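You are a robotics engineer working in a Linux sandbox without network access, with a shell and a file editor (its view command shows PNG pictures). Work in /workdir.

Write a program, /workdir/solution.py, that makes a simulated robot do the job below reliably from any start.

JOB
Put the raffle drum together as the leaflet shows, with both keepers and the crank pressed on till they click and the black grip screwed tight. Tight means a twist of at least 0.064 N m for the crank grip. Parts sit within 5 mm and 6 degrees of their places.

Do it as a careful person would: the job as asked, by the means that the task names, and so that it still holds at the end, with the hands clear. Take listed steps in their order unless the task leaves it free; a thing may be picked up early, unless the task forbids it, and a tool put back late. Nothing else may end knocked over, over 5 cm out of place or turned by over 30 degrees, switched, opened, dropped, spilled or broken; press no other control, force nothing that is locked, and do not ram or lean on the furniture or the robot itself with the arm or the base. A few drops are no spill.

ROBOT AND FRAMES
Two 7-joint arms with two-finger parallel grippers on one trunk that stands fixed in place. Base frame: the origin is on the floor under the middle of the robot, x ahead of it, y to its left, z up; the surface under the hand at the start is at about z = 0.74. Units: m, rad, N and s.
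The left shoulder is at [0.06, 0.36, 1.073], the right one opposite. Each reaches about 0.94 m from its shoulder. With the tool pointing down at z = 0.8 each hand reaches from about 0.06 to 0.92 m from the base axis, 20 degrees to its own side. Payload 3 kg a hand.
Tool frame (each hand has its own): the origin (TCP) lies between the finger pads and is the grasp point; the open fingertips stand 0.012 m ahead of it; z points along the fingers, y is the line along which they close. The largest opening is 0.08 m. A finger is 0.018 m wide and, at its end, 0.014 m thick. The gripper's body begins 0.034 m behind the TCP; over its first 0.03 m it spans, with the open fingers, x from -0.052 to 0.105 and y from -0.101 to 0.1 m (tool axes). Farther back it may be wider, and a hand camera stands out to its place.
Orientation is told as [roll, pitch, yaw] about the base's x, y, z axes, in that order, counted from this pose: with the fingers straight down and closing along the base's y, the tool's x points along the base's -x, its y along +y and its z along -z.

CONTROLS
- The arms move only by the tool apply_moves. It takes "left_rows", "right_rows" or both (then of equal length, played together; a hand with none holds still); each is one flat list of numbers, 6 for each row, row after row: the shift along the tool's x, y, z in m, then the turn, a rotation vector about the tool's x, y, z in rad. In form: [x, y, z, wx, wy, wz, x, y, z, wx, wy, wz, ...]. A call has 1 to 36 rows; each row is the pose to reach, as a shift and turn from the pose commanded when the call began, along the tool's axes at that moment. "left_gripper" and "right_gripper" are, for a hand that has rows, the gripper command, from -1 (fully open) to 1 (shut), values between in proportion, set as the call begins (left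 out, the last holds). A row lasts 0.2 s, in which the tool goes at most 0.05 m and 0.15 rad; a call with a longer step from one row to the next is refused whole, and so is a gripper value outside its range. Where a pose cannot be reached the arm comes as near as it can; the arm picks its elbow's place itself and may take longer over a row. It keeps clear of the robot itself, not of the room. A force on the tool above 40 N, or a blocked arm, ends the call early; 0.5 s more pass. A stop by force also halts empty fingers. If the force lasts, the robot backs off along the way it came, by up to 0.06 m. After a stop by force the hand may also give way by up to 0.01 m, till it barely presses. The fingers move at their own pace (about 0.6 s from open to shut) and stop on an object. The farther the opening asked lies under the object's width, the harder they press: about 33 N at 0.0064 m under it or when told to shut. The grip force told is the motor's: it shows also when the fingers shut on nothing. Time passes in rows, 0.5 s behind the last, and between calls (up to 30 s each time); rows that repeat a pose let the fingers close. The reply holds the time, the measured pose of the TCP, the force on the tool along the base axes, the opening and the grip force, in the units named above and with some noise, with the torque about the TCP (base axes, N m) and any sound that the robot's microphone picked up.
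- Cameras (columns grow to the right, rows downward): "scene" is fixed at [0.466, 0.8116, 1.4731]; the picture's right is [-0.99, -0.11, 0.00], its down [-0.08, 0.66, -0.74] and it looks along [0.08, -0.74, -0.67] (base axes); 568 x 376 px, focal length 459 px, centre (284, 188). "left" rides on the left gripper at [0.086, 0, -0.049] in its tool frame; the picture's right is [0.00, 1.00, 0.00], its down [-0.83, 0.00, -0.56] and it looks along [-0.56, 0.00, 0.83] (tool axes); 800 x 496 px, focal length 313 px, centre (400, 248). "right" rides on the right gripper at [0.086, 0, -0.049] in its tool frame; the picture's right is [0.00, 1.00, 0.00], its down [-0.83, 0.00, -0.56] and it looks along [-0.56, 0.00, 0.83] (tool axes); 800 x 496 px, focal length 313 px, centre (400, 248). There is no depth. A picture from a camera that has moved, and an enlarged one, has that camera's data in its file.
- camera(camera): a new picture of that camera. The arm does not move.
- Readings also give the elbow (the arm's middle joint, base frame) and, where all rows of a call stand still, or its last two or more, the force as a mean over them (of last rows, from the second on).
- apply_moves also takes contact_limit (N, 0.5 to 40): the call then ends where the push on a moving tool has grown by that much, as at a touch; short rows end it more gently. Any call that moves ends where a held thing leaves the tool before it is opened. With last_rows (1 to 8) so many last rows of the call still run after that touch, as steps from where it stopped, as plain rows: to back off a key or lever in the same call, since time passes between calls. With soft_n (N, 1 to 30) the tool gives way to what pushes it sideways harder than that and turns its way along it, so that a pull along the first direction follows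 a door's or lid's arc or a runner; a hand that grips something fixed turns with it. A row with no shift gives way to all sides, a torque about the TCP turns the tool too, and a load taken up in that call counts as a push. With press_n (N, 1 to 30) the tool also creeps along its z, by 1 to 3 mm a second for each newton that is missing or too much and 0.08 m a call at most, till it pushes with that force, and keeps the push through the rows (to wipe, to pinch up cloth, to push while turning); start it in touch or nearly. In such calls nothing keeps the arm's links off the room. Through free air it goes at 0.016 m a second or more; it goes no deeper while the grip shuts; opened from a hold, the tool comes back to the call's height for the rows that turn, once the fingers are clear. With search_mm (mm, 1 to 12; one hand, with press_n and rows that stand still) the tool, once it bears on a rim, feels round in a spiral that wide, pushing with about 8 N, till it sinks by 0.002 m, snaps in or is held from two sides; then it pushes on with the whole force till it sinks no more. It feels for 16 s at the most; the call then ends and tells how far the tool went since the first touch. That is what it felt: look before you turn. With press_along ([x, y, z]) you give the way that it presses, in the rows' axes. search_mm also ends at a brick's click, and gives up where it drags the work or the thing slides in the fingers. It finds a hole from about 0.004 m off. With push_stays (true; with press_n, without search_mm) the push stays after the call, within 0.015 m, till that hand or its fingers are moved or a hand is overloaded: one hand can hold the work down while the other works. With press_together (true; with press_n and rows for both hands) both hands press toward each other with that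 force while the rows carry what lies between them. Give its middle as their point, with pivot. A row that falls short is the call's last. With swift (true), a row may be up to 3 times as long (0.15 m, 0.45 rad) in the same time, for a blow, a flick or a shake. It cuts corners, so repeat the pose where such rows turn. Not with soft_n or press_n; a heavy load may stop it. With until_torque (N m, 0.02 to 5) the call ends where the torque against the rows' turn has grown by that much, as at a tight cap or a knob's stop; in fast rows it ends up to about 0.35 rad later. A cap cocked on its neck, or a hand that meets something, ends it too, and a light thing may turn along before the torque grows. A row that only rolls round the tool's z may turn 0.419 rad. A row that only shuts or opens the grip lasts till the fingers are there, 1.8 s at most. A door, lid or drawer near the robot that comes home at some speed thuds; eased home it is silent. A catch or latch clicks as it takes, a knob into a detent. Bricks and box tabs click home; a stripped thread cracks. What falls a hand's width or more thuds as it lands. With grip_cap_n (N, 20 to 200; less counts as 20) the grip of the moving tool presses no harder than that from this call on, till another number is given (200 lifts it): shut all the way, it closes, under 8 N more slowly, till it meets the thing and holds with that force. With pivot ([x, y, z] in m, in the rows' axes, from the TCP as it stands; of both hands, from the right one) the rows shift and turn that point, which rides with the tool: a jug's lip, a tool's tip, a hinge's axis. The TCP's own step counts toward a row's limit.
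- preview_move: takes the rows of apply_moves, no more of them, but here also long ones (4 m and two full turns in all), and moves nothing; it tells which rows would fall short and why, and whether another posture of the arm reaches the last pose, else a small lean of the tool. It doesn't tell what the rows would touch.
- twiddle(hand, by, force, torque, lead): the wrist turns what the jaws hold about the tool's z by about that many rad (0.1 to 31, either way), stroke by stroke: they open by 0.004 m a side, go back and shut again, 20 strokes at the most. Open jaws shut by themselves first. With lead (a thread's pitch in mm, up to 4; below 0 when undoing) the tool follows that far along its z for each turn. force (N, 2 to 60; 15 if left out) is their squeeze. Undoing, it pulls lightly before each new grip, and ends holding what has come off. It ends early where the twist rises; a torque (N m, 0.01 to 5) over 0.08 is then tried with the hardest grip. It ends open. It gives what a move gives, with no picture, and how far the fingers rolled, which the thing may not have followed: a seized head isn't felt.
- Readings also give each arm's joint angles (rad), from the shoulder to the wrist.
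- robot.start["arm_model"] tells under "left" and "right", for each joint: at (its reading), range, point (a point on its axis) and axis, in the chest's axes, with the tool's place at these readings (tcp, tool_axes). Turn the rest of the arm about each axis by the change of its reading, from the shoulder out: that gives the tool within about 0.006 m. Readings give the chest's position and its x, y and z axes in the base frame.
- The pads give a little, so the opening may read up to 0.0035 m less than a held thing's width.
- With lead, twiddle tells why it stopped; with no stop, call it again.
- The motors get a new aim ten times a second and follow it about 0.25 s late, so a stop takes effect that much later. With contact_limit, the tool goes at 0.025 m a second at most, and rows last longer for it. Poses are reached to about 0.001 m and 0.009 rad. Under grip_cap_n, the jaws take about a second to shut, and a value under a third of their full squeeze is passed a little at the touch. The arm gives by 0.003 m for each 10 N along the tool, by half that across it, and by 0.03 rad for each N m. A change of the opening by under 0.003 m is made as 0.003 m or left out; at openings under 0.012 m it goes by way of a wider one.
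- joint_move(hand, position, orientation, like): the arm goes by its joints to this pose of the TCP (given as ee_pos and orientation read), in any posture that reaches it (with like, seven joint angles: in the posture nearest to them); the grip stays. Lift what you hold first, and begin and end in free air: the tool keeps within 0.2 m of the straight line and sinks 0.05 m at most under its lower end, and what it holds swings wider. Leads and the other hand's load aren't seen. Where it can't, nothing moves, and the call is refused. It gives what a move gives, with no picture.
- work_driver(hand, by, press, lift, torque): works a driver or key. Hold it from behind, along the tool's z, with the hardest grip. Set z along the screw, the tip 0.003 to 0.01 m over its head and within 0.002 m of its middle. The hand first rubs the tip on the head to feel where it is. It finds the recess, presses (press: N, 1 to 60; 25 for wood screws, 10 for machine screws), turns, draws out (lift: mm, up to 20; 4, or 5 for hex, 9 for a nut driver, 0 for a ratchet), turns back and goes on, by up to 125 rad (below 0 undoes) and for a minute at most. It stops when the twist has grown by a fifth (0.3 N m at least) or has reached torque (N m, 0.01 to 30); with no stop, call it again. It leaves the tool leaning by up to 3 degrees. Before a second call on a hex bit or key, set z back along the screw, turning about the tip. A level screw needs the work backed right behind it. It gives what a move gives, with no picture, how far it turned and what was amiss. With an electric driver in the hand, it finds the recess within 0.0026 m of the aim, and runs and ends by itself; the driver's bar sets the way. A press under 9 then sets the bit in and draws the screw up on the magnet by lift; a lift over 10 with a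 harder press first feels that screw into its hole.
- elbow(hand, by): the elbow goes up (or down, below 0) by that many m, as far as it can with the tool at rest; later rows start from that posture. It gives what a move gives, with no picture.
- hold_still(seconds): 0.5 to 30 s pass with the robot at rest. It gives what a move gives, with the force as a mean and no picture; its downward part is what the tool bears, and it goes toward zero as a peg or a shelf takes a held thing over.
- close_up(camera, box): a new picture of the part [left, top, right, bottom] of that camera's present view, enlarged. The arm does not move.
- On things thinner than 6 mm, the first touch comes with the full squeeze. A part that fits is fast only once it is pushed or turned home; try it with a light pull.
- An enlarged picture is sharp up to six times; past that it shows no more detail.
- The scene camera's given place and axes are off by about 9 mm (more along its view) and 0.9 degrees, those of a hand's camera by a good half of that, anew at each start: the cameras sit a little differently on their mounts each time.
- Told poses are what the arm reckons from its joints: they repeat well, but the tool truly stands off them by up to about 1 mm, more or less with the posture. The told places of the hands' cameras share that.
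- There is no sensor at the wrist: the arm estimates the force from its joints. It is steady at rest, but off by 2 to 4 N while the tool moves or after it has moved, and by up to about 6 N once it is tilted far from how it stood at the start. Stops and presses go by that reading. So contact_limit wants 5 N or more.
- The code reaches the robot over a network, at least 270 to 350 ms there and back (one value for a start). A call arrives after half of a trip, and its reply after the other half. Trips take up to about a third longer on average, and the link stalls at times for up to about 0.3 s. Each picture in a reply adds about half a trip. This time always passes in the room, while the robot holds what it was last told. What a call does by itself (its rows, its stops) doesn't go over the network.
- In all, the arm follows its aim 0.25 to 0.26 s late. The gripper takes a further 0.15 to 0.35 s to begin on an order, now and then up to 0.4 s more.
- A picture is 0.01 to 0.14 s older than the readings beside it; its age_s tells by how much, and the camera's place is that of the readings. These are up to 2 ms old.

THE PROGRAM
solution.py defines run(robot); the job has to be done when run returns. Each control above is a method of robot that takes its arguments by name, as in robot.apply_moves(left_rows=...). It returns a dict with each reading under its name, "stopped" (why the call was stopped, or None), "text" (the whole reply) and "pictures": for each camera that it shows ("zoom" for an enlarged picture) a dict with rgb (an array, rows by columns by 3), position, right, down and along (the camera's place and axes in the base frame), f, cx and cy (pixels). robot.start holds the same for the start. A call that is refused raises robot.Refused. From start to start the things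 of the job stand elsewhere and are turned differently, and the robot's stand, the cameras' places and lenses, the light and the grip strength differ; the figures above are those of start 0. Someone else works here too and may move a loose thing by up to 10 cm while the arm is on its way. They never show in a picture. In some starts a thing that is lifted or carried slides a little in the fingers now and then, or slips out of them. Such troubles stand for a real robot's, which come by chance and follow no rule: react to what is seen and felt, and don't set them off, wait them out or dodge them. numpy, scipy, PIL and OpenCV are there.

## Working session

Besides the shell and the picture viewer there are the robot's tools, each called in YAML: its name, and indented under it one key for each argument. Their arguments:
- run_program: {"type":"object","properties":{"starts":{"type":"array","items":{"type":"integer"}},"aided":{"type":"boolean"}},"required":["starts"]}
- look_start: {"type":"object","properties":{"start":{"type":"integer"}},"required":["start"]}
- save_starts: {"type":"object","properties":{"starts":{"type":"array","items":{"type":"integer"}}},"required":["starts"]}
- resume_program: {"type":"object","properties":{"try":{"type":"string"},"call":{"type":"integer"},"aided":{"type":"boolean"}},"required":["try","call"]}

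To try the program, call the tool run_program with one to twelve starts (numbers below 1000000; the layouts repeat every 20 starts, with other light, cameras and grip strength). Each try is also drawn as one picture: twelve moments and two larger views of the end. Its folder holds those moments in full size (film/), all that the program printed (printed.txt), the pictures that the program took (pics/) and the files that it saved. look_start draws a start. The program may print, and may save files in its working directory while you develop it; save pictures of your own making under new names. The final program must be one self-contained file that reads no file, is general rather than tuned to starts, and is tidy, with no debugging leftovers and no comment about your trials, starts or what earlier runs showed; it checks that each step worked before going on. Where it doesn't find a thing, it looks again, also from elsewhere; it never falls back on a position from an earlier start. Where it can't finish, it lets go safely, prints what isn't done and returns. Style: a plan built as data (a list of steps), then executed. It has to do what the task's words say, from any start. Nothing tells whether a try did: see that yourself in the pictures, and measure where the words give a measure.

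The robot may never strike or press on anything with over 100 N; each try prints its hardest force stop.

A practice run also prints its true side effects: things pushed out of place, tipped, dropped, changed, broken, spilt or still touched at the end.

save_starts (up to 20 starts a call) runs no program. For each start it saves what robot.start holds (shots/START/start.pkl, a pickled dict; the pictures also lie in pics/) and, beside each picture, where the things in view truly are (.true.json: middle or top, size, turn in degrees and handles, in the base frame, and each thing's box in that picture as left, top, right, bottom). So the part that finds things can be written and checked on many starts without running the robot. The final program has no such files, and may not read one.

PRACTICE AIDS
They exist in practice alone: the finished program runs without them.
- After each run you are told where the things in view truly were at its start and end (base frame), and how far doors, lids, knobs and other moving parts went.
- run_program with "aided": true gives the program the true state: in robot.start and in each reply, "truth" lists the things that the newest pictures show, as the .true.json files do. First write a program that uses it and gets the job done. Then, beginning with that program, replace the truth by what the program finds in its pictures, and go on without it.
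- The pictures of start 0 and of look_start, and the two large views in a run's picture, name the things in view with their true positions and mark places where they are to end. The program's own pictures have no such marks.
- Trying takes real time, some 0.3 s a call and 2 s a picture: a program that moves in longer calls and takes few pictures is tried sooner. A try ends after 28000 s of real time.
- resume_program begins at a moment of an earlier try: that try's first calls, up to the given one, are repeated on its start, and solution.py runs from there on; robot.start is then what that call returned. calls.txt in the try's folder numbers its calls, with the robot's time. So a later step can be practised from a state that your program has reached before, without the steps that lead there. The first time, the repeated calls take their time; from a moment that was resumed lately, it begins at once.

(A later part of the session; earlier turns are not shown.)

run_program:
  starts: [20,21,22,23,24,25,26,27,28,29]
  aided: true

```text
start 20: the program ran to its end; ended at 20 s after 18 calls; force stops 0; side effects: none; picture: runs/021_start20/film.png
truly, at the start (base frame, m): raffle base middle [0.691, 0.147, 0.753], turned -84.0 degrees; forked post middle [0.702, -0.063, 0.746], turned -2.0 degrees; forked post middle [0.704, -0.14, 0.746], turned 4.0 degrees; ticket drum middle [0.76, 0.396, 0.795], turned -171.0 degrees; raffle sign middle [0.552, 0.244, 0.768], turned -79.0 degrees; brass keeper middle [0.488, 0.117, 0.748], turned -15.0 degrees; brass keeper middle [0.49, 0.349, 0.748], turned 9.0 degrees; drum crank middle [0.539, 0.004, 0.75], turned 87.0 degrees; crank grip middle [0.487, 0.04, 0.752], turned 25.0 degrees; sign rest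 middle [0.552, 0.244, 0.747], turned -79.0 degrees; number card middle [0.506, 0.601, 0.754], turned -92.0 degrees; number card middle [0.588, 0.601, 0.754], turned -89.0 degrees; card rest middle [0.629, 0.635, 0.746], turned -90.0 degrees; number card middle [0.506, 0.669, 0.754], turned -90.0 degrees; heading card middle [0.695, 0.635, 0.754], turned -89.0 degrees; number card middle [0.588, 0.669, 0.754], turned -88.0 degrees
truly, at the end (base frame, m): raffle base middle [0.691, 0.147, 0.753], turned -84.0 degrees; forked post middle [0.702, -0.063, 0.746], turned -2.0 degrees; forked post middle [0.704, -0.14, 0.746], turned 4.0 degrees; ticket drum middle [0.76, 0.396, 0.795], turned -171.0 degrees; raffle sign middle [0.552, 0.244, 0.768], turned -79.0 degrees; brass keeper middle [0.488, 0.117, 0.748], turned -15.0 degrees; brass keeper middle [0.49, 0.349, 0.748], turned 9.0 degrees; drum crank middle [0.539, 0.004, 0.75], turned 87.0 degrees; crank grip middle [0.487, 0.04, 0.752], turned 25.0 degrees; sign rest middle [0.552, 0.244, 0.747], turned -79.0 degrees

start 21: the program ran to its end; ended at 21 s after 18 calls; force stops 0; side effects: none; picture: runs/021_start21/film.png
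truly, at the start (base frame, m): raffle base middle [0.518, 0.022, 0.753], turned -90.0 degrees; forked post middle [0.576, -0.153, 0.746], turned 2.0 degrees; forked post middle [0.675, -0.262, 0.746], turned 6.0 degrees; ticket drum middle [0.546, 0.296, 0.795], turned 177.0 degrees; raffle sign middle [0.364, -0.052, 0.768], turned -78.0 degrees; brass keeper middle [0.388, 0.351, 0.748], turned -74.0 degrees; brass keeper middle [0.405, 0.166, 0.748], turned 127.0 degrees; drum crank middle [0.371, 0.095, 0.75], turned 144.0 degrees; crank grip middle [0.534, -0.241, 0.752], turned -127.0 degrees; leaflet middle [0.841, 0.03, 0.873], turned -94.0 degrees; number card middle [0.488, 0.501, 0.754], turned -89.0 degrees; heading card middle [0.595, 0.535, 0.754], turned -89.0 degrees; card rest middle [0.529, 0.535, 0.746], turned -90.0 degrees; number card middle [0.406, 0.501, 0.754], turned -92.0 degrees; sign rest middle [0.364, -0.052, 0.747], turned -78.0 degrees
truly, at the end (base frame, m): raffle base middle [0.518, 0.022, 0.753], turned -90.0 degrees; forked post middle [0.576, -0.153, 0.746], turned 2.0 degrees; forked post middle [0.675, -0.262, 0.746], turned 6.0 degrees; ticket drum middle [0.546, 0.296, 0.795], turned 177.0 degrees; raffle sign middle [0.364, -0.052, 0.768], turned -78.0 degrees; brass keeper middle [0.388, 0.351, 0.748], turned -74.0 degrees; brass keeper middle [0.405, 0.166, 0.748], turned 127.0 degrees; drum crank middle [0.371, 0.095, 0.75], turned 144.0 degrees; crank grip middle [0.534, -0.241, 0.752], turned -127.0 degrees; leaflet middle [0.841, 0.03, 0.873], turned -94.0 degrees

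start 22: the program ran to its end; ended at 21 s after 18 calls; force stops 0; side effects: none; picture: runs/021_start22/film.png
truly, at the start (base frame, m): raffle base middle [0.66, 0.047, 0.753], turned 82.0 degrees; forked post middle [0.749, -0.143, 0.746], turned 11.0 degrees; forked post middle [0.708, -0.24, 0.746], turned 7.0 degrees; ticket drum middle [0.679, 0.278, 0.795], turned 177.0 degrees; raffle sign middle [0.51, 0.015, 0.768], turned -105.0 degrees; brass keeper middle [0.442, 0.177, 0.748], turned 73.0 degrees; brass keeper middle [0.586, 0.387, 0.748], turned -153.0 degrees; drum crank middle [0.599, -0.149, 0.75], turned -48.0 degrees; crank grip middle [0.457, -0.115, 0.752], turned 16.0 degrees; number card middle [0.588, 0.501, 0.754], turned -89.0 degrees; number card middle [0.506, 0.501, 0.754], turned -92.0 degrees; sign rest middle [0.51, 0.015, 0.747], turned -105.0 degrees; card rest middle [0.629, 0.535, 0.746], turned -90.0 degrees; heading card middle [0.695, 0.535, 0.754], turned -89.0 degrees; number card middle [0.588, 0.569, 0.754], turned -88.0 degrees; number card middle [0.506, 0.569, 0.754], turned -90.0 degrees
truly, at the end (base frame, m): raffle base middle [0.66, 0.047, 0.753], turned 82.0 degrees; forked post middle [0.749, -0.143, 0.746], turned 11.0 degrees; forked post middle [0.708, -0.24, 0.746], turned 7.0 degrees; ticket drum middle [0.679, 0.278, 0.795], turned 177.0 degrees; raffle sign middle [0.51, 0.015, 0.768], turned -105.0 degrees; brass keeper middle [0.442, 0.177, 0.748], turned 73.0 degrees; brass keeper middle [0.586, 0.387, 0.748], turned -153.0 degrees; drum crank middle [0.599, -0.149, 0.75], turned -48.0 degrees; crank grip middle [0.457, -0.115, 0.752], turned 16.0 degrees; sign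 rest middle [0.51, 0.015, 0.747], turned -105.0 degrees

start 23: the program ran to its end; ended at 21 s after 18 calls; force stops 0; side effects: none; picture: runs/021_start23/film.png
truly, at the start (base frame, m): raffle base middle [0.544, 0.048, 0.753], turned -108.0 degrees; forked post middle [0.599, -0.152, 0.746], turned -11.0 degrees; forked post middle [0.559, -0.256, 0.746], turned 8.0 degrees; ticket drum middle [0.502, 0.292, 0.795], turned 174.0 degrees; raffle sign middle [0.32, 0.041, 0.768], turned -92.0 degrees; brass keeper middle [0.397, 0.425, 0.748], turned 1.0 degrees; brass keeper middle [0.329, 0.166, 0.748], turned 5.0 degrees; drum crank middle [0.464, -0.181, 0.75], turned -178.0 degrees; crank grip middle [0.372, -0.207, 0.752], turned -166.0 degrees; leaflet middle [0.778, 0.143, 0.873], turned -90.0 degrees; sign rest middle [0.32, 0.041, 0.747], turned -92.0 degrees
truly, at the end (base frame, m): raffle base middle [0.544, 0.048, 0.753], turned -108.0 degrees; forked post middle [0.599, -0.152, 0.746], turned -11.0 degrees; forked post middle [0.559, -0.256, 0.746], turned 8.0 degrees; ticket drum middle [0.502, 0.292, 0.795], turned 174.0 degrees; raffle sign middle [0.32, 0.041, 0.768], turned -92.0 degrees; brass keeper middle [0.397, 0.425, 0.748], turned 1.0 degrees; brass keeper middle [0.329, 0.166, 0.748], turned 5.0 degrees; drum crank middle [0.464, -0.181, 0.75], turned -178.0 degrees; crank grip middle [0.372, -0.207, 0.752], turned -166.0 degrees; leaflet middle [0.778, 0.143, 0.873], turned -90.0 degrees

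start 24: the program ran to its end; ended at 20 s after 18 calls; force stops 0; side effects: none; picture: runs/021_start24/film.png
truly, at the start (base frame, m): raffle base middle [0.719, 0.033, 0.753], turned -41.0 degrees; forked post middle [0.739, -0.152, 0.746], turned -3.0 degrees; forked post middle [0.753, -0.233, 0.746], turned 7.0 degrees; ticket drum middle [0.731, 0.306, 0.795], turned -150.0 degrees; raffle sign middle [0.524, 0.086, 0.768], turned -118.0 degrees; brass keeper middle [0.51, 0.254, 0.748], turned 131.0 degrees; brass keeper middle [0.533, 0.199, 0.748], turned 59.0 degrees; drum crank middle [0.587, -0.215, 0.75], turned 100.0 degrees; crank grip middle [0.53, -0.171, 0.752], turned -58.0 degrees; number card middle [0.638, 0.501, 0.754], turned -89.0 degrees; number card middle [0.556, 0.501, 0.754], turned -92.0 degrees; card rest middle [0.679, 0.535, 0.746], turned -90.0 degrees; sign rest middle [0.524, 0.086, 0.747], turned -118.0 degrees; heading card middle [0.745, 0.535, 0.754], turned -89.0 degrees; number card middle [0.638, 0.569, 0.754], turned -88.0 degrees; number card middle [0.556, 0.569, 0.754], turned -90.0 degrees
truly, at the end (base frame, m): raffle base middle [0.719, 0.033, 0.753], turned -41.0 degrees; forked post middle [0.739, -0.152, 0.746], turned -3.0 degrees; forked post middle [0.753, -0.233, 0.746], turned 7.0 degrees; ticket drum middle [0.731, 0.306, 0.795], turned -150.0 degrees; raffle sign middle [0.524, 0.086, 0.768], turned -118.0 degrees; brass keeper middle [0.51, 0.254, 0.748], turned 131.0 degrees; brass keeper middle [0.533, 0.199, 0.748], turned 59.0 degrees; drum crank middle [0.587, -0.215, 0.75], turned 100.0 degrees; crank grip middle [0.53, -0.171, 0.752], turned -58.0 degrees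; sign rest middle [0.524, 0.086, 0.747], turned -118.0 degrees

start 25: the program ran to its end; ended at 21 s after 18 calls; force stops 0; side effects: none; picture: runs/021_start25/film.png
truly, at the start (base frame, m): raffle base middle [0.58, -0.018, 0.753], turned 3.0 degrees; forked post middle [0.595, -0.195, 0.746], turned 13.0 degrees; forked post middle [0.639, -0.292, 0.746], turned -5.0 degrees; ticket drum middle [0.631, 0.237, 0.795], turned -157.0 degrees; raffle sign middle [0.399, 0.037, 0.768], turned -95.0 degrees; brass keeper middle [0.37, 0.317, 0.748], turned -32.0 degrees; brass keeper middle [0.389, 0.184, 0.748], turned 130.0 degrees; drum crank middle [0.438, -0.164, 0.75], turned 146.0 degrees; crank grip middle [0.453, -0.242, 0.752], turned -156.0 degrees; sign rest middle [0.399, 0.037, 0.747], turned -95.0 degrees; leaflet middle [0.877, 0.054, 0.873], turned -89.0 degrees; number card middle [0.488, 0.451, 0.754], turned -89.0 degrees; heading card middle [0.595, 0.485, 0.754], turned -89.0 degrees
truly, at the end (base frame, m): raffle base middle [0.58, -0.018, 0.753], turned 3.0 degrees; forked post middle [0.595, -0.195, 0.746], turned 13.0 degrees; forked post middle [0.639, -0.292, 0.746], turned -5.0 degrees; ticket drum middle [0.631, 0.237, 0.795], turned -157.0 degrees; raffle sign middle [0.399, 0.037, 0.768], turned -95.0 degrees; brass keeper middle [0.37, 0.317, 0.748], turned -32.0 degrees; brass keeper middle [0.389, 0.184, 0.748], turned 130.0 degrees; drum crank middle [0.438, -0.164, 0.75], turned 146.0 degrees; crank grip middle [0.453, -0.242, 0.752], turned -156.0 degrees; number card middle [0.488, 0.451, 0.754], turned -89.0 degrees

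start 26: the program ran to its end; ended at 22 s after 19 calls; force stops 0; side effects: none; picture: runs/021_start26/film.png
truly, at the start (base frame, m): raffle base middle [0.708, 0.035, 0.753], turned -4.0 degrees; forked post middle [0.68, -0.197, 0.746], turned 0.0 degrees; forked post middle [0.811, -0.298, 0.746], turned -11.0 degrees; ticket drum middle [0.645, 0.242, 0.795], turned -180.0 degrees; raffle sign middle [0.541, -0.063, 0.768], turned -88.0 degrees; brass keeper middle [0.673, 0.371, 0.748], turned -81.0 degrees; brass keeper middle [0.531, 0.1, 0.748], turned -7.0 degrees; drum crank middle [0.54, -0.227, 0.75], turned -115.0 degrees; crank grip middle [0.635, -0.318, 0.752], turned -108.0 degrees; sign rest middle [0.541, -0.063, 0.747], turned -88.0 degrees; leaflet middle [0.989, -0.005, 0.873], turned -99.0 degrees; number card middle [0.638, 0.451, 0.754], turned -89.0 degrees
truly, at the end (base frame, m): raffle base middle [0.708, 0.035, 0.753], turned -4.0 degrees; forked post middle [0.68, -0.197, 0.746], turned 0.0 degrees; forked post middle [0.811, -0.298, 0.746], turned -11.0 degrees; ticket drum middle [0.645, 0.242, 0.795], turned -180.0 degrees; raffle sign middle [0.541, -0.063, 0.768], turned -88.0 degrees; brass keeper middle [0.673, 0.371, 0.748], turned -81.0 degrees; brass keeper middle [0.531, 0.1, 0.748], turned -7.0 degrees; drum crank middle [0.54, -0.227, 0.75], turned -115.0 degrees; crank grip middle [0.635, -0.318, 0.752], turned -108.0 degrees; sign rest middle [0.541, -0.063, 0.747], turned -88.0 degrees; number card middle [0.638, 0.451, 0.754], turned -89.0 degrees; number card middle [0.556, 0.451, 0.754], turned -92.0 degrees

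start 27: the program ran to its end; ended at 19 s after 18 calls; force stops 0; side effects: none; picture: runs/021_start27/film.png
truly, at the start (base frame, m): raffle base middle [0.578, 0.103, 0.753], turned 95.0 degrees; forked post middle [0.483, -0.075, 0.746], turned 3.0 degrees; forked post middle [0.657, -0.178, 0.746], turned 9.0 degrees; ticket drum middle [0.529, 0.368, 0.795], turned -163.0 degrees; raffle sign middle [0.431, 0.132, 0.768], turned -114.0 degrees; brass keeper middle [0.353, 0.136, 0.748], turned 63.0 degrees; brass keeper middle [0.436, 0.244, 0.748], turned 71.0 degrees; drum crank middle [0.343, -0.118, 0.75], turned 114.0 degrees; crank grip middle [0.379, 0.034, 0.752], turned -8.0 degrees; sign rest middle [0.431, 0.132, 0.747], turned -114.0 degrees; leaflet middle [0.801, 0.166, 0.873], turned -93.0 degrees
truly, at the end (base frame, m): raffle base middle [0.578, 0.103, 0.753], turned 95.0 degrees; forked post middle [0.483, -0.075, 0.746], turned 3.0 degrees; forked post middle [0.657, -0.178, 0.746], turned 9.0 degrees; ticket drum middle [0.529, 0.368, 0.795], turned -163.0 degrees; raffle sign middle [0.431, 0.132, 0.768], turned -114.0 degrees; brass keeper middle [0.353, 0.136, 0.748], turned 63.0 degrees; brass keeper middle [0.436, 0.244, 0.748], turned 71.0 degrees; drum crank middle [0.343, -0.118, 0.75], turned 114.0 degrees; crank grip middle [0.379, 0.034, 0.752], turned -8.0 degrees; leaflet middle [0.801, 0.166, 0.873], turned -93.0 degrees; sign rest middle [0.431, 0.132, 0.747], turned -114.0 degrees

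start 28: the program ran to its end; ended at 20 s after 18 calls; force stops 0; side effects: none; picture: runs/021_start28/film.png
truly, at the start (base frame, m): raffle base middle [0.724, 0.052, 0.753], turned -34.0 degrees; forked post middle [0.724, -0.141, 0.746], turned -3.0 degrees; forked post middle [0.739, -0.241, 0.746], turned 1.0 degrees; ticket drum middle [0.721, 0.282, 0.795], turned -176.0 degrees; raffle sign middle [0.52, -0.017, 0.768], turned -97.0 degrees; brass keeper middle [0.556, 0.419, 0.748], turned 43.0 degrees; brass keeper middle [0.514, 0.238, 0.748], turned -107.0 degrees; drum crank middle [0.545, -0.179, 0.75], turned 85.0 degrees; crank grip middle [0.882, -0.293, 0.752], turned 39.0 degrees; sign rest middle [0.52, -0.017, 0.747], turned -97.0 degrees; number card middle [0.556, 0.501, 0.754], turned -92.0 degrees; number card middle [0.638, 0.501, 0.754], turned -89.0 degrees; card rest middle [0.679, 0.535, 0.746], turned -90.0 degrees
truly, at the end (base frame, m): raffle base middle [0.724, 0.052, 0.753], turned -34.0 degrees; forked post middle [0.724, -0.141, 0.746], turned -3.0 degrees; forked post middle [0.739, -0.241, 0.746], turned 1.0 degrees; ticket drum middle [0.721, 0.282, 0.795], turned -176.0 degrees; raffle sign middle [0.52, -0.017, 0.768], turned -97.0 degrees; brass keeper middle [0.556, 0.419, 0.748], turned 43.0 degrees; brass keeper middle [0.514, 0.238, 0.748], turned -107.0 degrees; drum crank middle [0.545, -0.179, 0.75], turned 85.0 degrees; crank grip middle [0.882, -0.293, 0.752], turned 39.0 degrees; sign rest middle [0.52, -0.017, 0.747], turned -97.0 degrees

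start 29: the program ran to its end; ended at 21 s after 18 calls; force stops 0; side effects: none; picture: runs/021_start29/film.png
truly, at the start (base frame, m): raffle base middle [0.511, 0.103, 0.753], turned -70.0 degrees; forked post middle [0.56, -0.097, 0.746], turned -11.0 degrees; forked post middle [0.459, -0.2, 0.746], turned -2.0 degrees; ticket drum middle [0.536, 0.34, 0.795], turned 179.0 degrees; raffle sign middle [0.355, 0.107, 0.768], turned -87.0 degrees; brass keeper middle [0.398, 0.385, 0.748], turned -2.0 degrees; brass keeper middle [0.368, 0.249, 0.748], turned 166.0 degrees; drum crank middle [0.337, -0.044, 0.75], turned -179.0 degrees; crank grip middle [0.309, -0.144, 0.752], turned 116.0 degrees; leaflet middle [0.779, 0.015, 0.873], turned -97.0 degrees; sign rest middle [0.355, 0.107, 0.747], turned -87.0 degrees; number card middle [0.438, 0.551, 0.754], turned -89.0 degrees; heading card middle [0.545, 0.585, 0.754], turned -89.0 degrees; card rest middle [0.479, 0.585, 0.746], turned -90.0 degrees
truly, at the end (base frame, m): raffle base middle [0.511, 0.103, 0.753], turned -70.0 degrees; forked post middle [0.56, -0.097, 0.746], turned -11.0 degrees; forked post middle [0.459, -0.2, 0.746], turned -2.0 degrees; ticket drum middle [0.536, 0.34, 0.795], turned 179.0 degrees; raffle sign middle [0.355, 0.107, 0.768], turned -87.0 degrees; brass keeper middle [0.398, 0.385, 0.748], turned -2.0 degrees; brass keeper middle [0.368, 0.249, 0.748], turned 166.0 degrees; drum crank middle [0.337, -0.044, 0.75], turned -179.0 degrees; crank grip middle [0.309, -0.144, 0.752], turned 116.0 degrees; leaflet middle [0.779, 0.015, 0.873], turned -97.0 degrees
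```

run_program:
  starts: [30,31,32,33,34,35,36,37,38,39]
  aided: true

```text
start 30: the program ran to its end; ended at 20 s after 18 calls; force stops 0; side effects: none; picture: runs/022_start30/film.png
truly, at the start (base frame, m): raffle base middle [0.625, -0.046, 0.753], turned -82.0 degrees; forked post middle [0.681, -0.248, 0.746], turned -15.0 degrees; forked post middle [0.676, -0.349, 0.746], turned 7.0 degrees; ticket drum middle [0.638, 0.201, 0.795], turned -173.0 degrees; raffle sign middle [0.487, 0.024, 0.768], turned -80.0 degrees; brass keeper middle [0.472, 0.215, 0.748], turned 63.0 degrees; brass keeper middle [0.561, 0.313, 0.748], turned 65.0 degrees; drum crank middle [0.476, -0.274, 0.75], turned 41.0 degrees; crank grip middle [0.487, -0.369, 0.752], turned -103.0 degrees; sign rest middle [0.487, 0.024, 0.747], turned -80.0 degrees; number card middle [0.538, 0.401, 0.754], turned -89.0 degrees; heading card middle [0.645, 0.435, 0.754], turned -89.0 degrees; number card middle [0.456, 0.401, 0.754], turned -92.0 degrees; card rest middle [0.579, 0.435, 0.746], turned -90.0 degrees; number card middle [0.538, 0.469, 0.754], turned -88.0 degrees; leaflet middle [0.901, -0.084, 0.873], turned -95.0 degrees
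truly, at the end (base frame, m): raffle base middle [0.625, -0.046, 0.753], turned -82.0 degrees; forked post middle [0.681, -0.248, 0.746], turned -15.0 degrees; forked post middle [0.676, -0.349, 0.746], turned 7.0 degrees; ticket drum middle [0.638, 0.201, 0.795], turned -173.0 degrees; raffle sign middle [0.487, 0.024, 0.768], turned -80.0 degrees; brass keeper middle [0.472, 0.215, 0.748], turned 63.0 degrees; brass keeper middle [0.561, 0.313, 0.748], turned 65.0 degrees; drum crank middle [0.476, -0.274, 0.75], turned 41.0 degrees; crank grip middle [0.487, -0.369, 0.752], turned -103.0 degrees; number card middle [0.538, 0.401, 0.754], turned -89.0 degrees; heading card middle [0.645, 0.435, 0.754], turned -89.0 degrees; card rest middle [0.579, 0.435, 0.746], turned -90.0 degrees; leaflet middle [0.901, -0.084, 0.873], turned -95.0 degrees; number card middle [0.456, 0.401, 0.754], turned -92.0 degrees; sign rest middle [0.487, 0.024, 0.747], turned -80.0 degrees; number card middle [0.538, 0.469, 0.754], turned -88.0 degrees

start 31: the program ran to its end; ended at 22 s after 18 calls; force stops 0; side effects: none; picture: runs/022_start31/film.png
truly, at the start (base frame, m): raffle base middle [0.613, 0.057, 0.753], turned -93.0 degrees; forked post middle [0.662, -0.129, 0.746], turned 9.0 degrees; forked post middle [0.705, -0.263, 0.746], turned -2.0 degrees; ticket drum middle [0.643, 0.301, 0.795], turned -173.0 degrees; raffle sign middle [0.467, 0.104, 0.768], turned -74.0 degrees; brass keeper middle [0.57, 0.418, 0.748], turned 95.0 degrees; brass keeper middle [0.485, 0.203, 0.748], turned -119.0 degrees; drum crank middle [0.767, 0.036, 0.75], turned 57.0 degrees; crank grip middle [0.505, -0.222, 0.752], turned -75.0 degrees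; sign rest middle [0.467, 0.104, 0.747], turned -74.0 degrees; number card middle [0.588, 0.501, 0.754], turned -89.0 degrees; number card middle [0.506, 0.501, 0.754], turned -92.0 degrees; heading card middle [0.695, 0.535, 0.754], turned -89.0 degrees; card rest middle [0.629, 0.535, 0.746], turned -90.0 degrees; number card middle [0.588, 0.569, 0.754], turned -88.0 degrees; number card middle [0.506, 0.569, 0.754], turned -90.0 degrees
truly, at the end (base frame, m): raffle base middle [0.613, 0.057, 0.753], turned -93.0 degrees; forked post middle [0.662, -0.129, 0.746], turned 9.0 degrees; forked post middle [0.705, -0.263, 0.746], turned -2.0 degrees; ticket drum middle [0.643, 0.301, 0.795], turned -173.0 degrees; raffle sign middle [0.467, 0.104, 0.768], turned -74.0 degrees; brass keeper middle [0.57, 0.418, 0.748], turned 95.0 degrees; brass keeper middle [0.485, 0.203, 0.748], turned -119.0 degrees; drum crank middle [0.767, 0.036, 0.75], turned 57.0 degrees; crank grip middle [0.505, -0.222, 0.752], turned -75.0 degrees; sign rest middle [0.467, 0.104, 0.747], turned -74.0 degrees

start 32: the program ran to its end; ended at 21 s after 18 calls; force stops 0; side effects: none; picture: runs/022_start32/film.png
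truly, at the start (base frame, m): raffle base middle [0.512, -0.037, 0.753], turned -87.0 degrees; forked post middle [0.48, -0.237, 0.746], turned -16.0 degrees; forked post middle [0.657, -0.285, 0.746], turned 16.0 degrees; ticket drum middle [0.582, 0.186, 0.795], turned 173.0 degrees; raffle sign middle [0.371, -0.067, 0.768], turned -92.0 degrees; brass keeper middle [0.629, 0.052, 0.748], turned 112.0 degrees; brass keeper middle [0.426, 0.141, 0.748], turned 98.0 degrees; drum crank middle [0.459, -0.345, 0.75], turned -75.0 degrees; crank grip middle [0.386, -0.385, 0.752], turned -115.0 degrees; leaflet middle [0.833, 0.067, 0.873], turned -86.0 degrees; sign rest middle [0.371, -0.067, 0.747], turned -92.0 degrees; number card middle [0.488, 0.401, 0.754], turned -89.0 degrees; number card middle [0.406, 0.401, 0.754], turned -92.0 degrees; heading card middle [0.595, 0.435, 0.754], turned -89.0 degrees; card rest middle [0.529, 0.435, 0.746], turned -90.0 degrees; number card middle [0.488, 0.469, 0.754], turned -88.0 degrees
truly, at the end (base frame, m): raffle base middle [0.512, -0.037, 0.753], turned -87.0 degrees; forked post middle [0.48, -0.237, 0.746], turned -16.0 degrees; forked post middle [0.657, -0.285, 0.746], turned 16.0 degrees; ticket drum middle [0.582, 0.186, 0.795], turned 173.0 degrees; raffle sign middle [0.371, -0.067, 0.768], turned -92.0 degrees; brass keeper middle [0.629, 0.052, 0.748], turned 112.0 degrees; brass keeper middle [0.426, 0.141, 0.748], turned 98.0 degrees; drum crank middle [0.459, -0.345, 0.75], turned -75.0 degrees; crank grip middle [0.386, -0.385, 0.752], turned -115.0 degrees; heading card middle [0.595, 0.435, 0.754], turned -89.0 degrees; number card middle [0.488, 0.401, 0.754], turned -89.0 degrees; leaflet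 middle [0.833, 0.067, 0.873], turned -86.0 degrees; card rest middle [0.529, 0.435, 0.746], turned -90.0 degrees

start 33: the program ran to its end; ended at 19 s after 18 calls; force stops 0; side effects: none; picture: runs/022_start33/film.png
truly, at the start (base frame, m): raffle base middle [0.571, 0.062, 0.753], turned -92.0 degrees; forked post middle [0.598, -0.12, 0.746], turned -11.0 degrees; forked post middle [0.632, -0.224, 0.746], turned 16.0 degrees; ticket drum middle [0.603, 0.28, 0.795], turned -174.0 degrees; raffle sign middle [0.435, 0.075, 0.768], turned -67.0 degrees; brass keeper middle [0.727, 0.057, 0.748], turned -54.0 degrees; brass keeper middle [0.426, 0.353, 0.748], turned 43.0 degrees; drum crank middle [0.423, -0.08, 0.75], turned -62.0 degrees; crank grip middle [0.5, -0.247, 0.752], turned -151.0 degrees; sign rest middle [0.435, 0.075, 0.747], turned -67.0 degrees; number card middle [0.538, 0.501, 0.754], turned -89.0 degrees; number card middle [0.456, 0.501, 0.754], turned -92.0 degrees; card rest middle [0.579, 0.535, 0.746], turned -90.0 degrees
truly, at the end (base frame, m): raffle base middle [0.571, 0.062, 0.753], turned -92.0 degrees; forked post middle [0.598, -0.12, 0.746], turned -11.0 degrees; forked post middle [0.632, -0.224, 0.746], turned 16.0 degrees; ticket drum middle [0.603, 0.28, 0.795], turned -174.0 degrees; raffle sign middle [0.435, 0.075, 0.768], turned -67.0 degrees; brass keeper middle [0.727, 0.057, 0.748], turned -54.0 degrees; brass keeper middle [0.426, 0.353, 0.748], turned 43.0 degrees; drum crank middle [0.423, -0.08, 0.75], turned -62.0 degrees; crank grip middle [0.5, -0.247, 0.752], turned -151.0 degrees

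start 34: the program ran to its end; ended at 20 s after 18 calls; force stops 0; side effects: none; picture: runs/022_start34/film.png
truly, at the start (base frame, m): raffle base middle [0.631, 0.12, 0.753], turned 21.0 degrees; forked post middle [0.698, -0.087, 0.746], turned 9.0 degrees; forked post middle [0.547, -0.202, 0.746], turned -6.0 degrees; ticket drum middle [0.664, 0.347, 0.795], turned 167.0 degrees; raffle sign middle [0.429, 0.194, 0.768], turned -89.0 degrees; brass keeper middle [0.476, 0.312, 0.748], turned 177.0 degrees; brass keeper middle [0.433, 0.065, 0.748], turned -157.0 degrees; drum crank middle [0.502, -0.107, 0.75], turned -165.0 degrees; crank grip middle [0.415, -0.219, 0.752], turned 179.0 degrees; sign rest middle [0.429, 0.194, 0.747], turned -89.0 degrees; number card middle [0.538, 0.551, 0.754], turned -89.0 degrees; number card middle [0.456, 0.551, 0.754], turned -92.0 degrees
truly, at the end (base frame, m): raffle base middle [0.631, 0.12, 0.753], turned 21.0 degrees; forked post middle [0.698, -0.087, 0.746], turned 9.0 degrees; forked post middle [0.547, -0.202, 0.746], turned -6.0 degrees; ticket drum middle [0.664, 0.347, 0.795], turned 167.0 degrees; raffle sign middle [0.429, 0.194, 0.768], turned -89.0 degrees; brass keeper middle [0.476, 0.312, 0.748], turned 177.0 degrees; brass keeper middle [0.433, 0.065, 0.748], turned -157.0 degrees; drum crank middle [0.502, -0.107, 0.75], turned -165.0 degrees; crank grip middle [0.415, -0.219, 0.752], turned 179.0 degrees; sign rest middle [0.429, 0.194, 0.747], turned -89.0 degrees

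start 35: the program ran to its end; ended at 22 s after 19 calls; force stops 0; side effects: none; picture: runs/022_start35/film.png
truly, at the start (base frame, m): raffle base middle [0.679, 0.019, 0.753], turned 165.0 degrees; forked post middle [0.74, -0.147, 0.746], turned -2.0 degrees; forked post middle [0.778, -0.281, 0.746], turned 19.0 degrees; ticket drum middle [0.619, 0.261, 0.795], turned 168.0 degrees; raffle sign middle [0.484, -0.08, 0.768], turned -109.0 degrees; brass keeper middle [0.452, 0.04, 0.748], turned -141.0 degrees; brass keeper middle [0.442, 0.198, 0.748], turned -97.0 degrees; drum crank middle [0.617, -0.299, 0.75], turned 39.0 degrees; crank grip middle [0.555, -0.161, 0.752], turned -153.0 degrees; sign rest middle [0.484, -0.08, 0.747], turned -109.0 degrees; number card middle [0.588, 0.451, 0.754], turned -89.0 degrees; number card middle [0.506, 0.451, 0.754], turned -92.0 degrees; heading card middle [0.695, 0.485, 0.754], turned -89.0 degrees; card rest middle [0.629, 0.485, 0.746], turned -90.0 degrees; number card middle [0.588, 0.519, 0.754], turned -88.0 degrees; number card middle [0.506, 0.519, 0.754], turned -90.0 degrees
truly, at the end (base frame, m): raffle base middle [0.679, 0.019, 0.753], turned 165.0 degrees; forked post middle [0.74, -0.147, 0.746], turned -2.0 degrees; forked post middle [0.778, -0.281, 0.746], turned 19.0 degrees; ticket drum middle [0.619, 0.261, 0.795], turned 168.0 degrees; raffle sign middle [0.484, -0.08, 0.768], turned -109.0 degrees; brass keeper middle [0.452, 0.04, 0.748], turned -141.0 degrees; brass keeper middle [0.442, 0.198, 0.748], turned -97.0 degrees; drum crank middle [0.617, -0.299, 0.75], turned 39.0 degrees; crank grip middle [0.555, -0.161, 0.752], turned -153.0 degrees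; sign rest middle [0.484, -0.08, 0.747], turned -109.0 degrees; number card middle [0.588, 0.451, 0.754], turned -89.0 degrees; number card middle [0.506, 0.451, 0.754], turned -92.0 degrees

start 36: the program ran to its end; ended at 21 s after 18 calls; force stops 0; side effects: none; picture: runs/022_start36/film.png
truly, at the start (base frame, m): raffle base middle [0.557, -0.015, 0.753], turned -65.0 degrees; forked post middle [0.533, -0.207, 0.746], turned 1.0 degrees; forked post middle [0.578, -0.31, 0.746], turned 10.0 degrees; ticket drum middle [0.451, 0.221, 0.795], turned 179.0 degrees; raffle sign middle [0.36, -0.052, 0.768], turned -93.0 degrees; brass keeper middle [0.384, 0.341, 0.748], turned -170.0 degrees; brass keeper middle [0.385, 0.062, 0.748], turned -119.0 degrees; drum crank middle [0.374, -0.235, 0.75], turned -17.0 degrees; crank grip middle [0.374, -0.151, 0.752], turned -167.0 degrees; leaflet middle [0.816, -0.013, 0.873], turned -95.0 degrees; number card middle [0.438, 0.451, 0.754], turned -89.0 degrees; heading card middle [0.545, 0.485, 0.754], turned -89.0 degrees; sign rest middle [0.36, -0.052, 0.747], turned -93.0 degrees; card rest middle [0.479, 0.485, 0.746], turned -90.0 degrees; number card middle [0.356, 0.451, 0.754], turned -92.0 degrees
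truly, at the end (base frame, m): raffle base middle [0.557, -0.015, 0.753], turned -65.0 degrees; forked post middle [0.533, -0.207, 0.746], turned 1.0 degrees; forked post middle [0.578, -0.31, 0.746], turned 10.0 degrees; ticket drum middle [0.451, 0.221, 0.795], turned 179.0 degrees; raffle sign middle [0.36, -0.052, 0.768], turned -93.0 degrees; brass keeper middle [0.384, 0.341, 0.748], turned -170.0 degrees; brass keeper middle [0.385, 0.062, 0.748], turned -119.0 degrees; drum crank middle [0.374, -0.235, 0.75], turned -17.0 degrees; crank grip middle [0.374, -0.151, 0.752], turned -167.0 degrees; leaflet middle [0.816, -0.013, 0.873], turned -95.0 degrees

start 37: the program ran to its end; ended at 21 s after 18 calls; force stops 0; side effects: none; picture: runs/022_start37/film.png
truly, at the start (base frame, m): raffle base middle [0.524, 0.119, 0.753], turned -85.0 degrees; forked post middle [0.553, -0.063, 0.746], turned 4.0 degrees; forked post middle [0.531, -0.159, 0.746], turned 12.0 degrees; ticket drum middle [0.575, 0.406, 0.795], turned 179.0 degrees; raffle sign middle [0.333, 0.194, 0.768], turned -82.0 degrees; brass keeper middle [0.309, 0.433, 0.748], turned 167.0 degrees; brass keeper middle [0.404, 0.308, 0.748], turned -98.0 degrees; drum crank middle [0.303, 0.036, 0.75], turned -84.0 degrees; crank grip middle [0.388, -0.006, 0.752], turned 44.0 degrees; number card middle [0.438, 0.601, 0.754], turned -89.0 degrees; heading card middle [0.545, 0.635, 0.754], turned -89.0 degrees; card rest middle [0.479, 0.635, 0.746], turned -90.0 degrees; number card middle [0.438, 0.669, 0.754], turned -88.0 degrees; leaflet middle [0.785, 0.081, 0.873], turned -84.0 degrees; sign rest middle [0.333, 0.194, 0.747], turned -82.0 degrees
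truly, at the end (base frame, m): raffle base middle [0.524, 0.119, 0.753], turned -85.0 degrees; forked post middle [0.553, -0.063, 0.746], turned 4.0 degrees; forked post middle [0.531, -0.159, 0.746], turned 12.0 degrees; ticket drum middle [0.575, 0.406, 0.795], turned 179.0 degrees; raffle sign middle [0.333, 0.194, 0.768], turned -82.0 degrees; brass keeper middle [0.309, 0.433, 0.748], turned 167.0 degrees; brass keeper middle [0.404, 0.308, 0.748], turned -98.0 degrees; drum crank middle [0.303, 0.036, 0.75], turned -84.0 degrees; crank grip middle [0.388, -0.006, 0.752], turned 44.0 degrees; leaflet middle [0.785, 0.081, 0.873], turned -84.0 degrees

start 38: the program ran to its end; ended at 20 s after 18 calls; force stops 0; side effects: none; picture: runs/022_start38/film.png
truly, at the start (base frame, m): raffle base middle [0.506, 0.145, 0.753], turned -87.0 degrees; forked post middle [0.523, -0.042, 0.746], turned 11.0 degrees; forked post middle [0.612, -0.161, 0.746], turned 7.0 degrees; ticket drum middle [0.579, 0.385, 0.795], turned -169.0 degrees; raffle sign middle [0.369, 0.14, 0.768], turned -86.0 degrees; brass keeper middle [0.377, 0.374, 0.748], turned 172.0 degrees; brass keeper middle [0.675, 0.188, 0.748], turned -19.0 degrees; drum crank middle [0.423, -0.139, 0.75], turned -110.0 degrees; crank grip middle [0.367, 0.01, 0.752], turned -148.0 degrees; sign rest middle [0.369, 0.14, 0.747], turned -86.0 degrees; leaflet middle [0.854, 0.025, 0.873], turned -94.0 degrees; number card middle [0.488, 0.601, 0.754], turned -89.0 degrees; number card middle [0.406, 0.601, 0.754], turned -92.0 degrees
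truly, at the end (base frame, m): raffle base middle [0.506, 0.145, 0.753], turned -87.0 degrees; forked post middle [0.523, -0.042, 0.746], turned 11.0 degrees; forked post middle [0.612, -0.161, 0.746], turned 7.0 degrees; ticket drum middle [0.579, 0.385, 0.795], turned -169.0 degrees; raffle sign middle [0.369, 0.14, 0.768], turned -86.0 degrees; brass keeper middle [0.377, 0.374, 0.748], turned 172.0 degrees; brass keeper middle [0.675, 0.188, 0.748], turned -19.0 degrees; drum crank middle [0.423, -0.139, 0.75], turned -110.0 degrees; crank grip middle [0.367, 0.01, 0.752], turned -148.0 degrees; leaflet middle [0.854, 0.025, 0.873], turned -94.0 degrees

start 39: the program ran to its end; ended at 20 s after 18 calls; force stops 0; side effects: none; picture: runs/022_start39/film.png
truly, at the start (base frame, m): raffle base middle [0.683, 0.063, 0.753], turned -91.0 degrees; forked post middle [0.799, -0.129, 0.746], turned -1.0 degrees; forked post middle [0.804, -0.219, 0.746], turned -1.0 degrees; ticket drum middle [0.708, 0.305, 0.795], turned -179.0 degrees; raffle sign middle [0.549, -0.004, 0.768], turned -79.0 degrees; brass keeper middle [0.517, -0.13, 0.748], turned 33.0 degrees; brass keeper middle [0.522, 0.372, 0.748], turned 165.0 degrees; drum crank middle [0.587, -0.144, 0.75], turned 27.0 degrees; crank grip middle [0.67, -0.265, 0.752], turned -91.0 degrees; sign rest middle [0.549, -0.004, 0.747], turned -79.0 degrees; number card middle [0.556, 0.501, 0.754], turned -92.0 degrees
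truly, at the end (base frame, m): raffle base middle [0.683, 0.063, 0.753], turned -91.0 degrees; forked post middle [0.799, -0.129, 0.746], turned -1.0 degrees; forked post middle [0.804, -0.219, 0.746], turned -1.0 degrees; ticket drum middle [0.708, 0.305, 0.795], turned -179.0 degrees; raffle sign middle [0.549, -0.004, 0.768], turned -79.0 degrees; brass keeper middle [0.517, -0.13, 0.748], turned 33.0 degrees; brass keeper middle [0.522, 0.372, 0.748], turned 165.0 degrees; drum crank middle [0.587, -0.144, 0.75], turned 27.0 degrees; crank grip middle [0.67, -0.265, 0.752], turned -91.0 degrees; sign rest middle [0.549, -0.004, 0.747], turned -79.0 degrees
```

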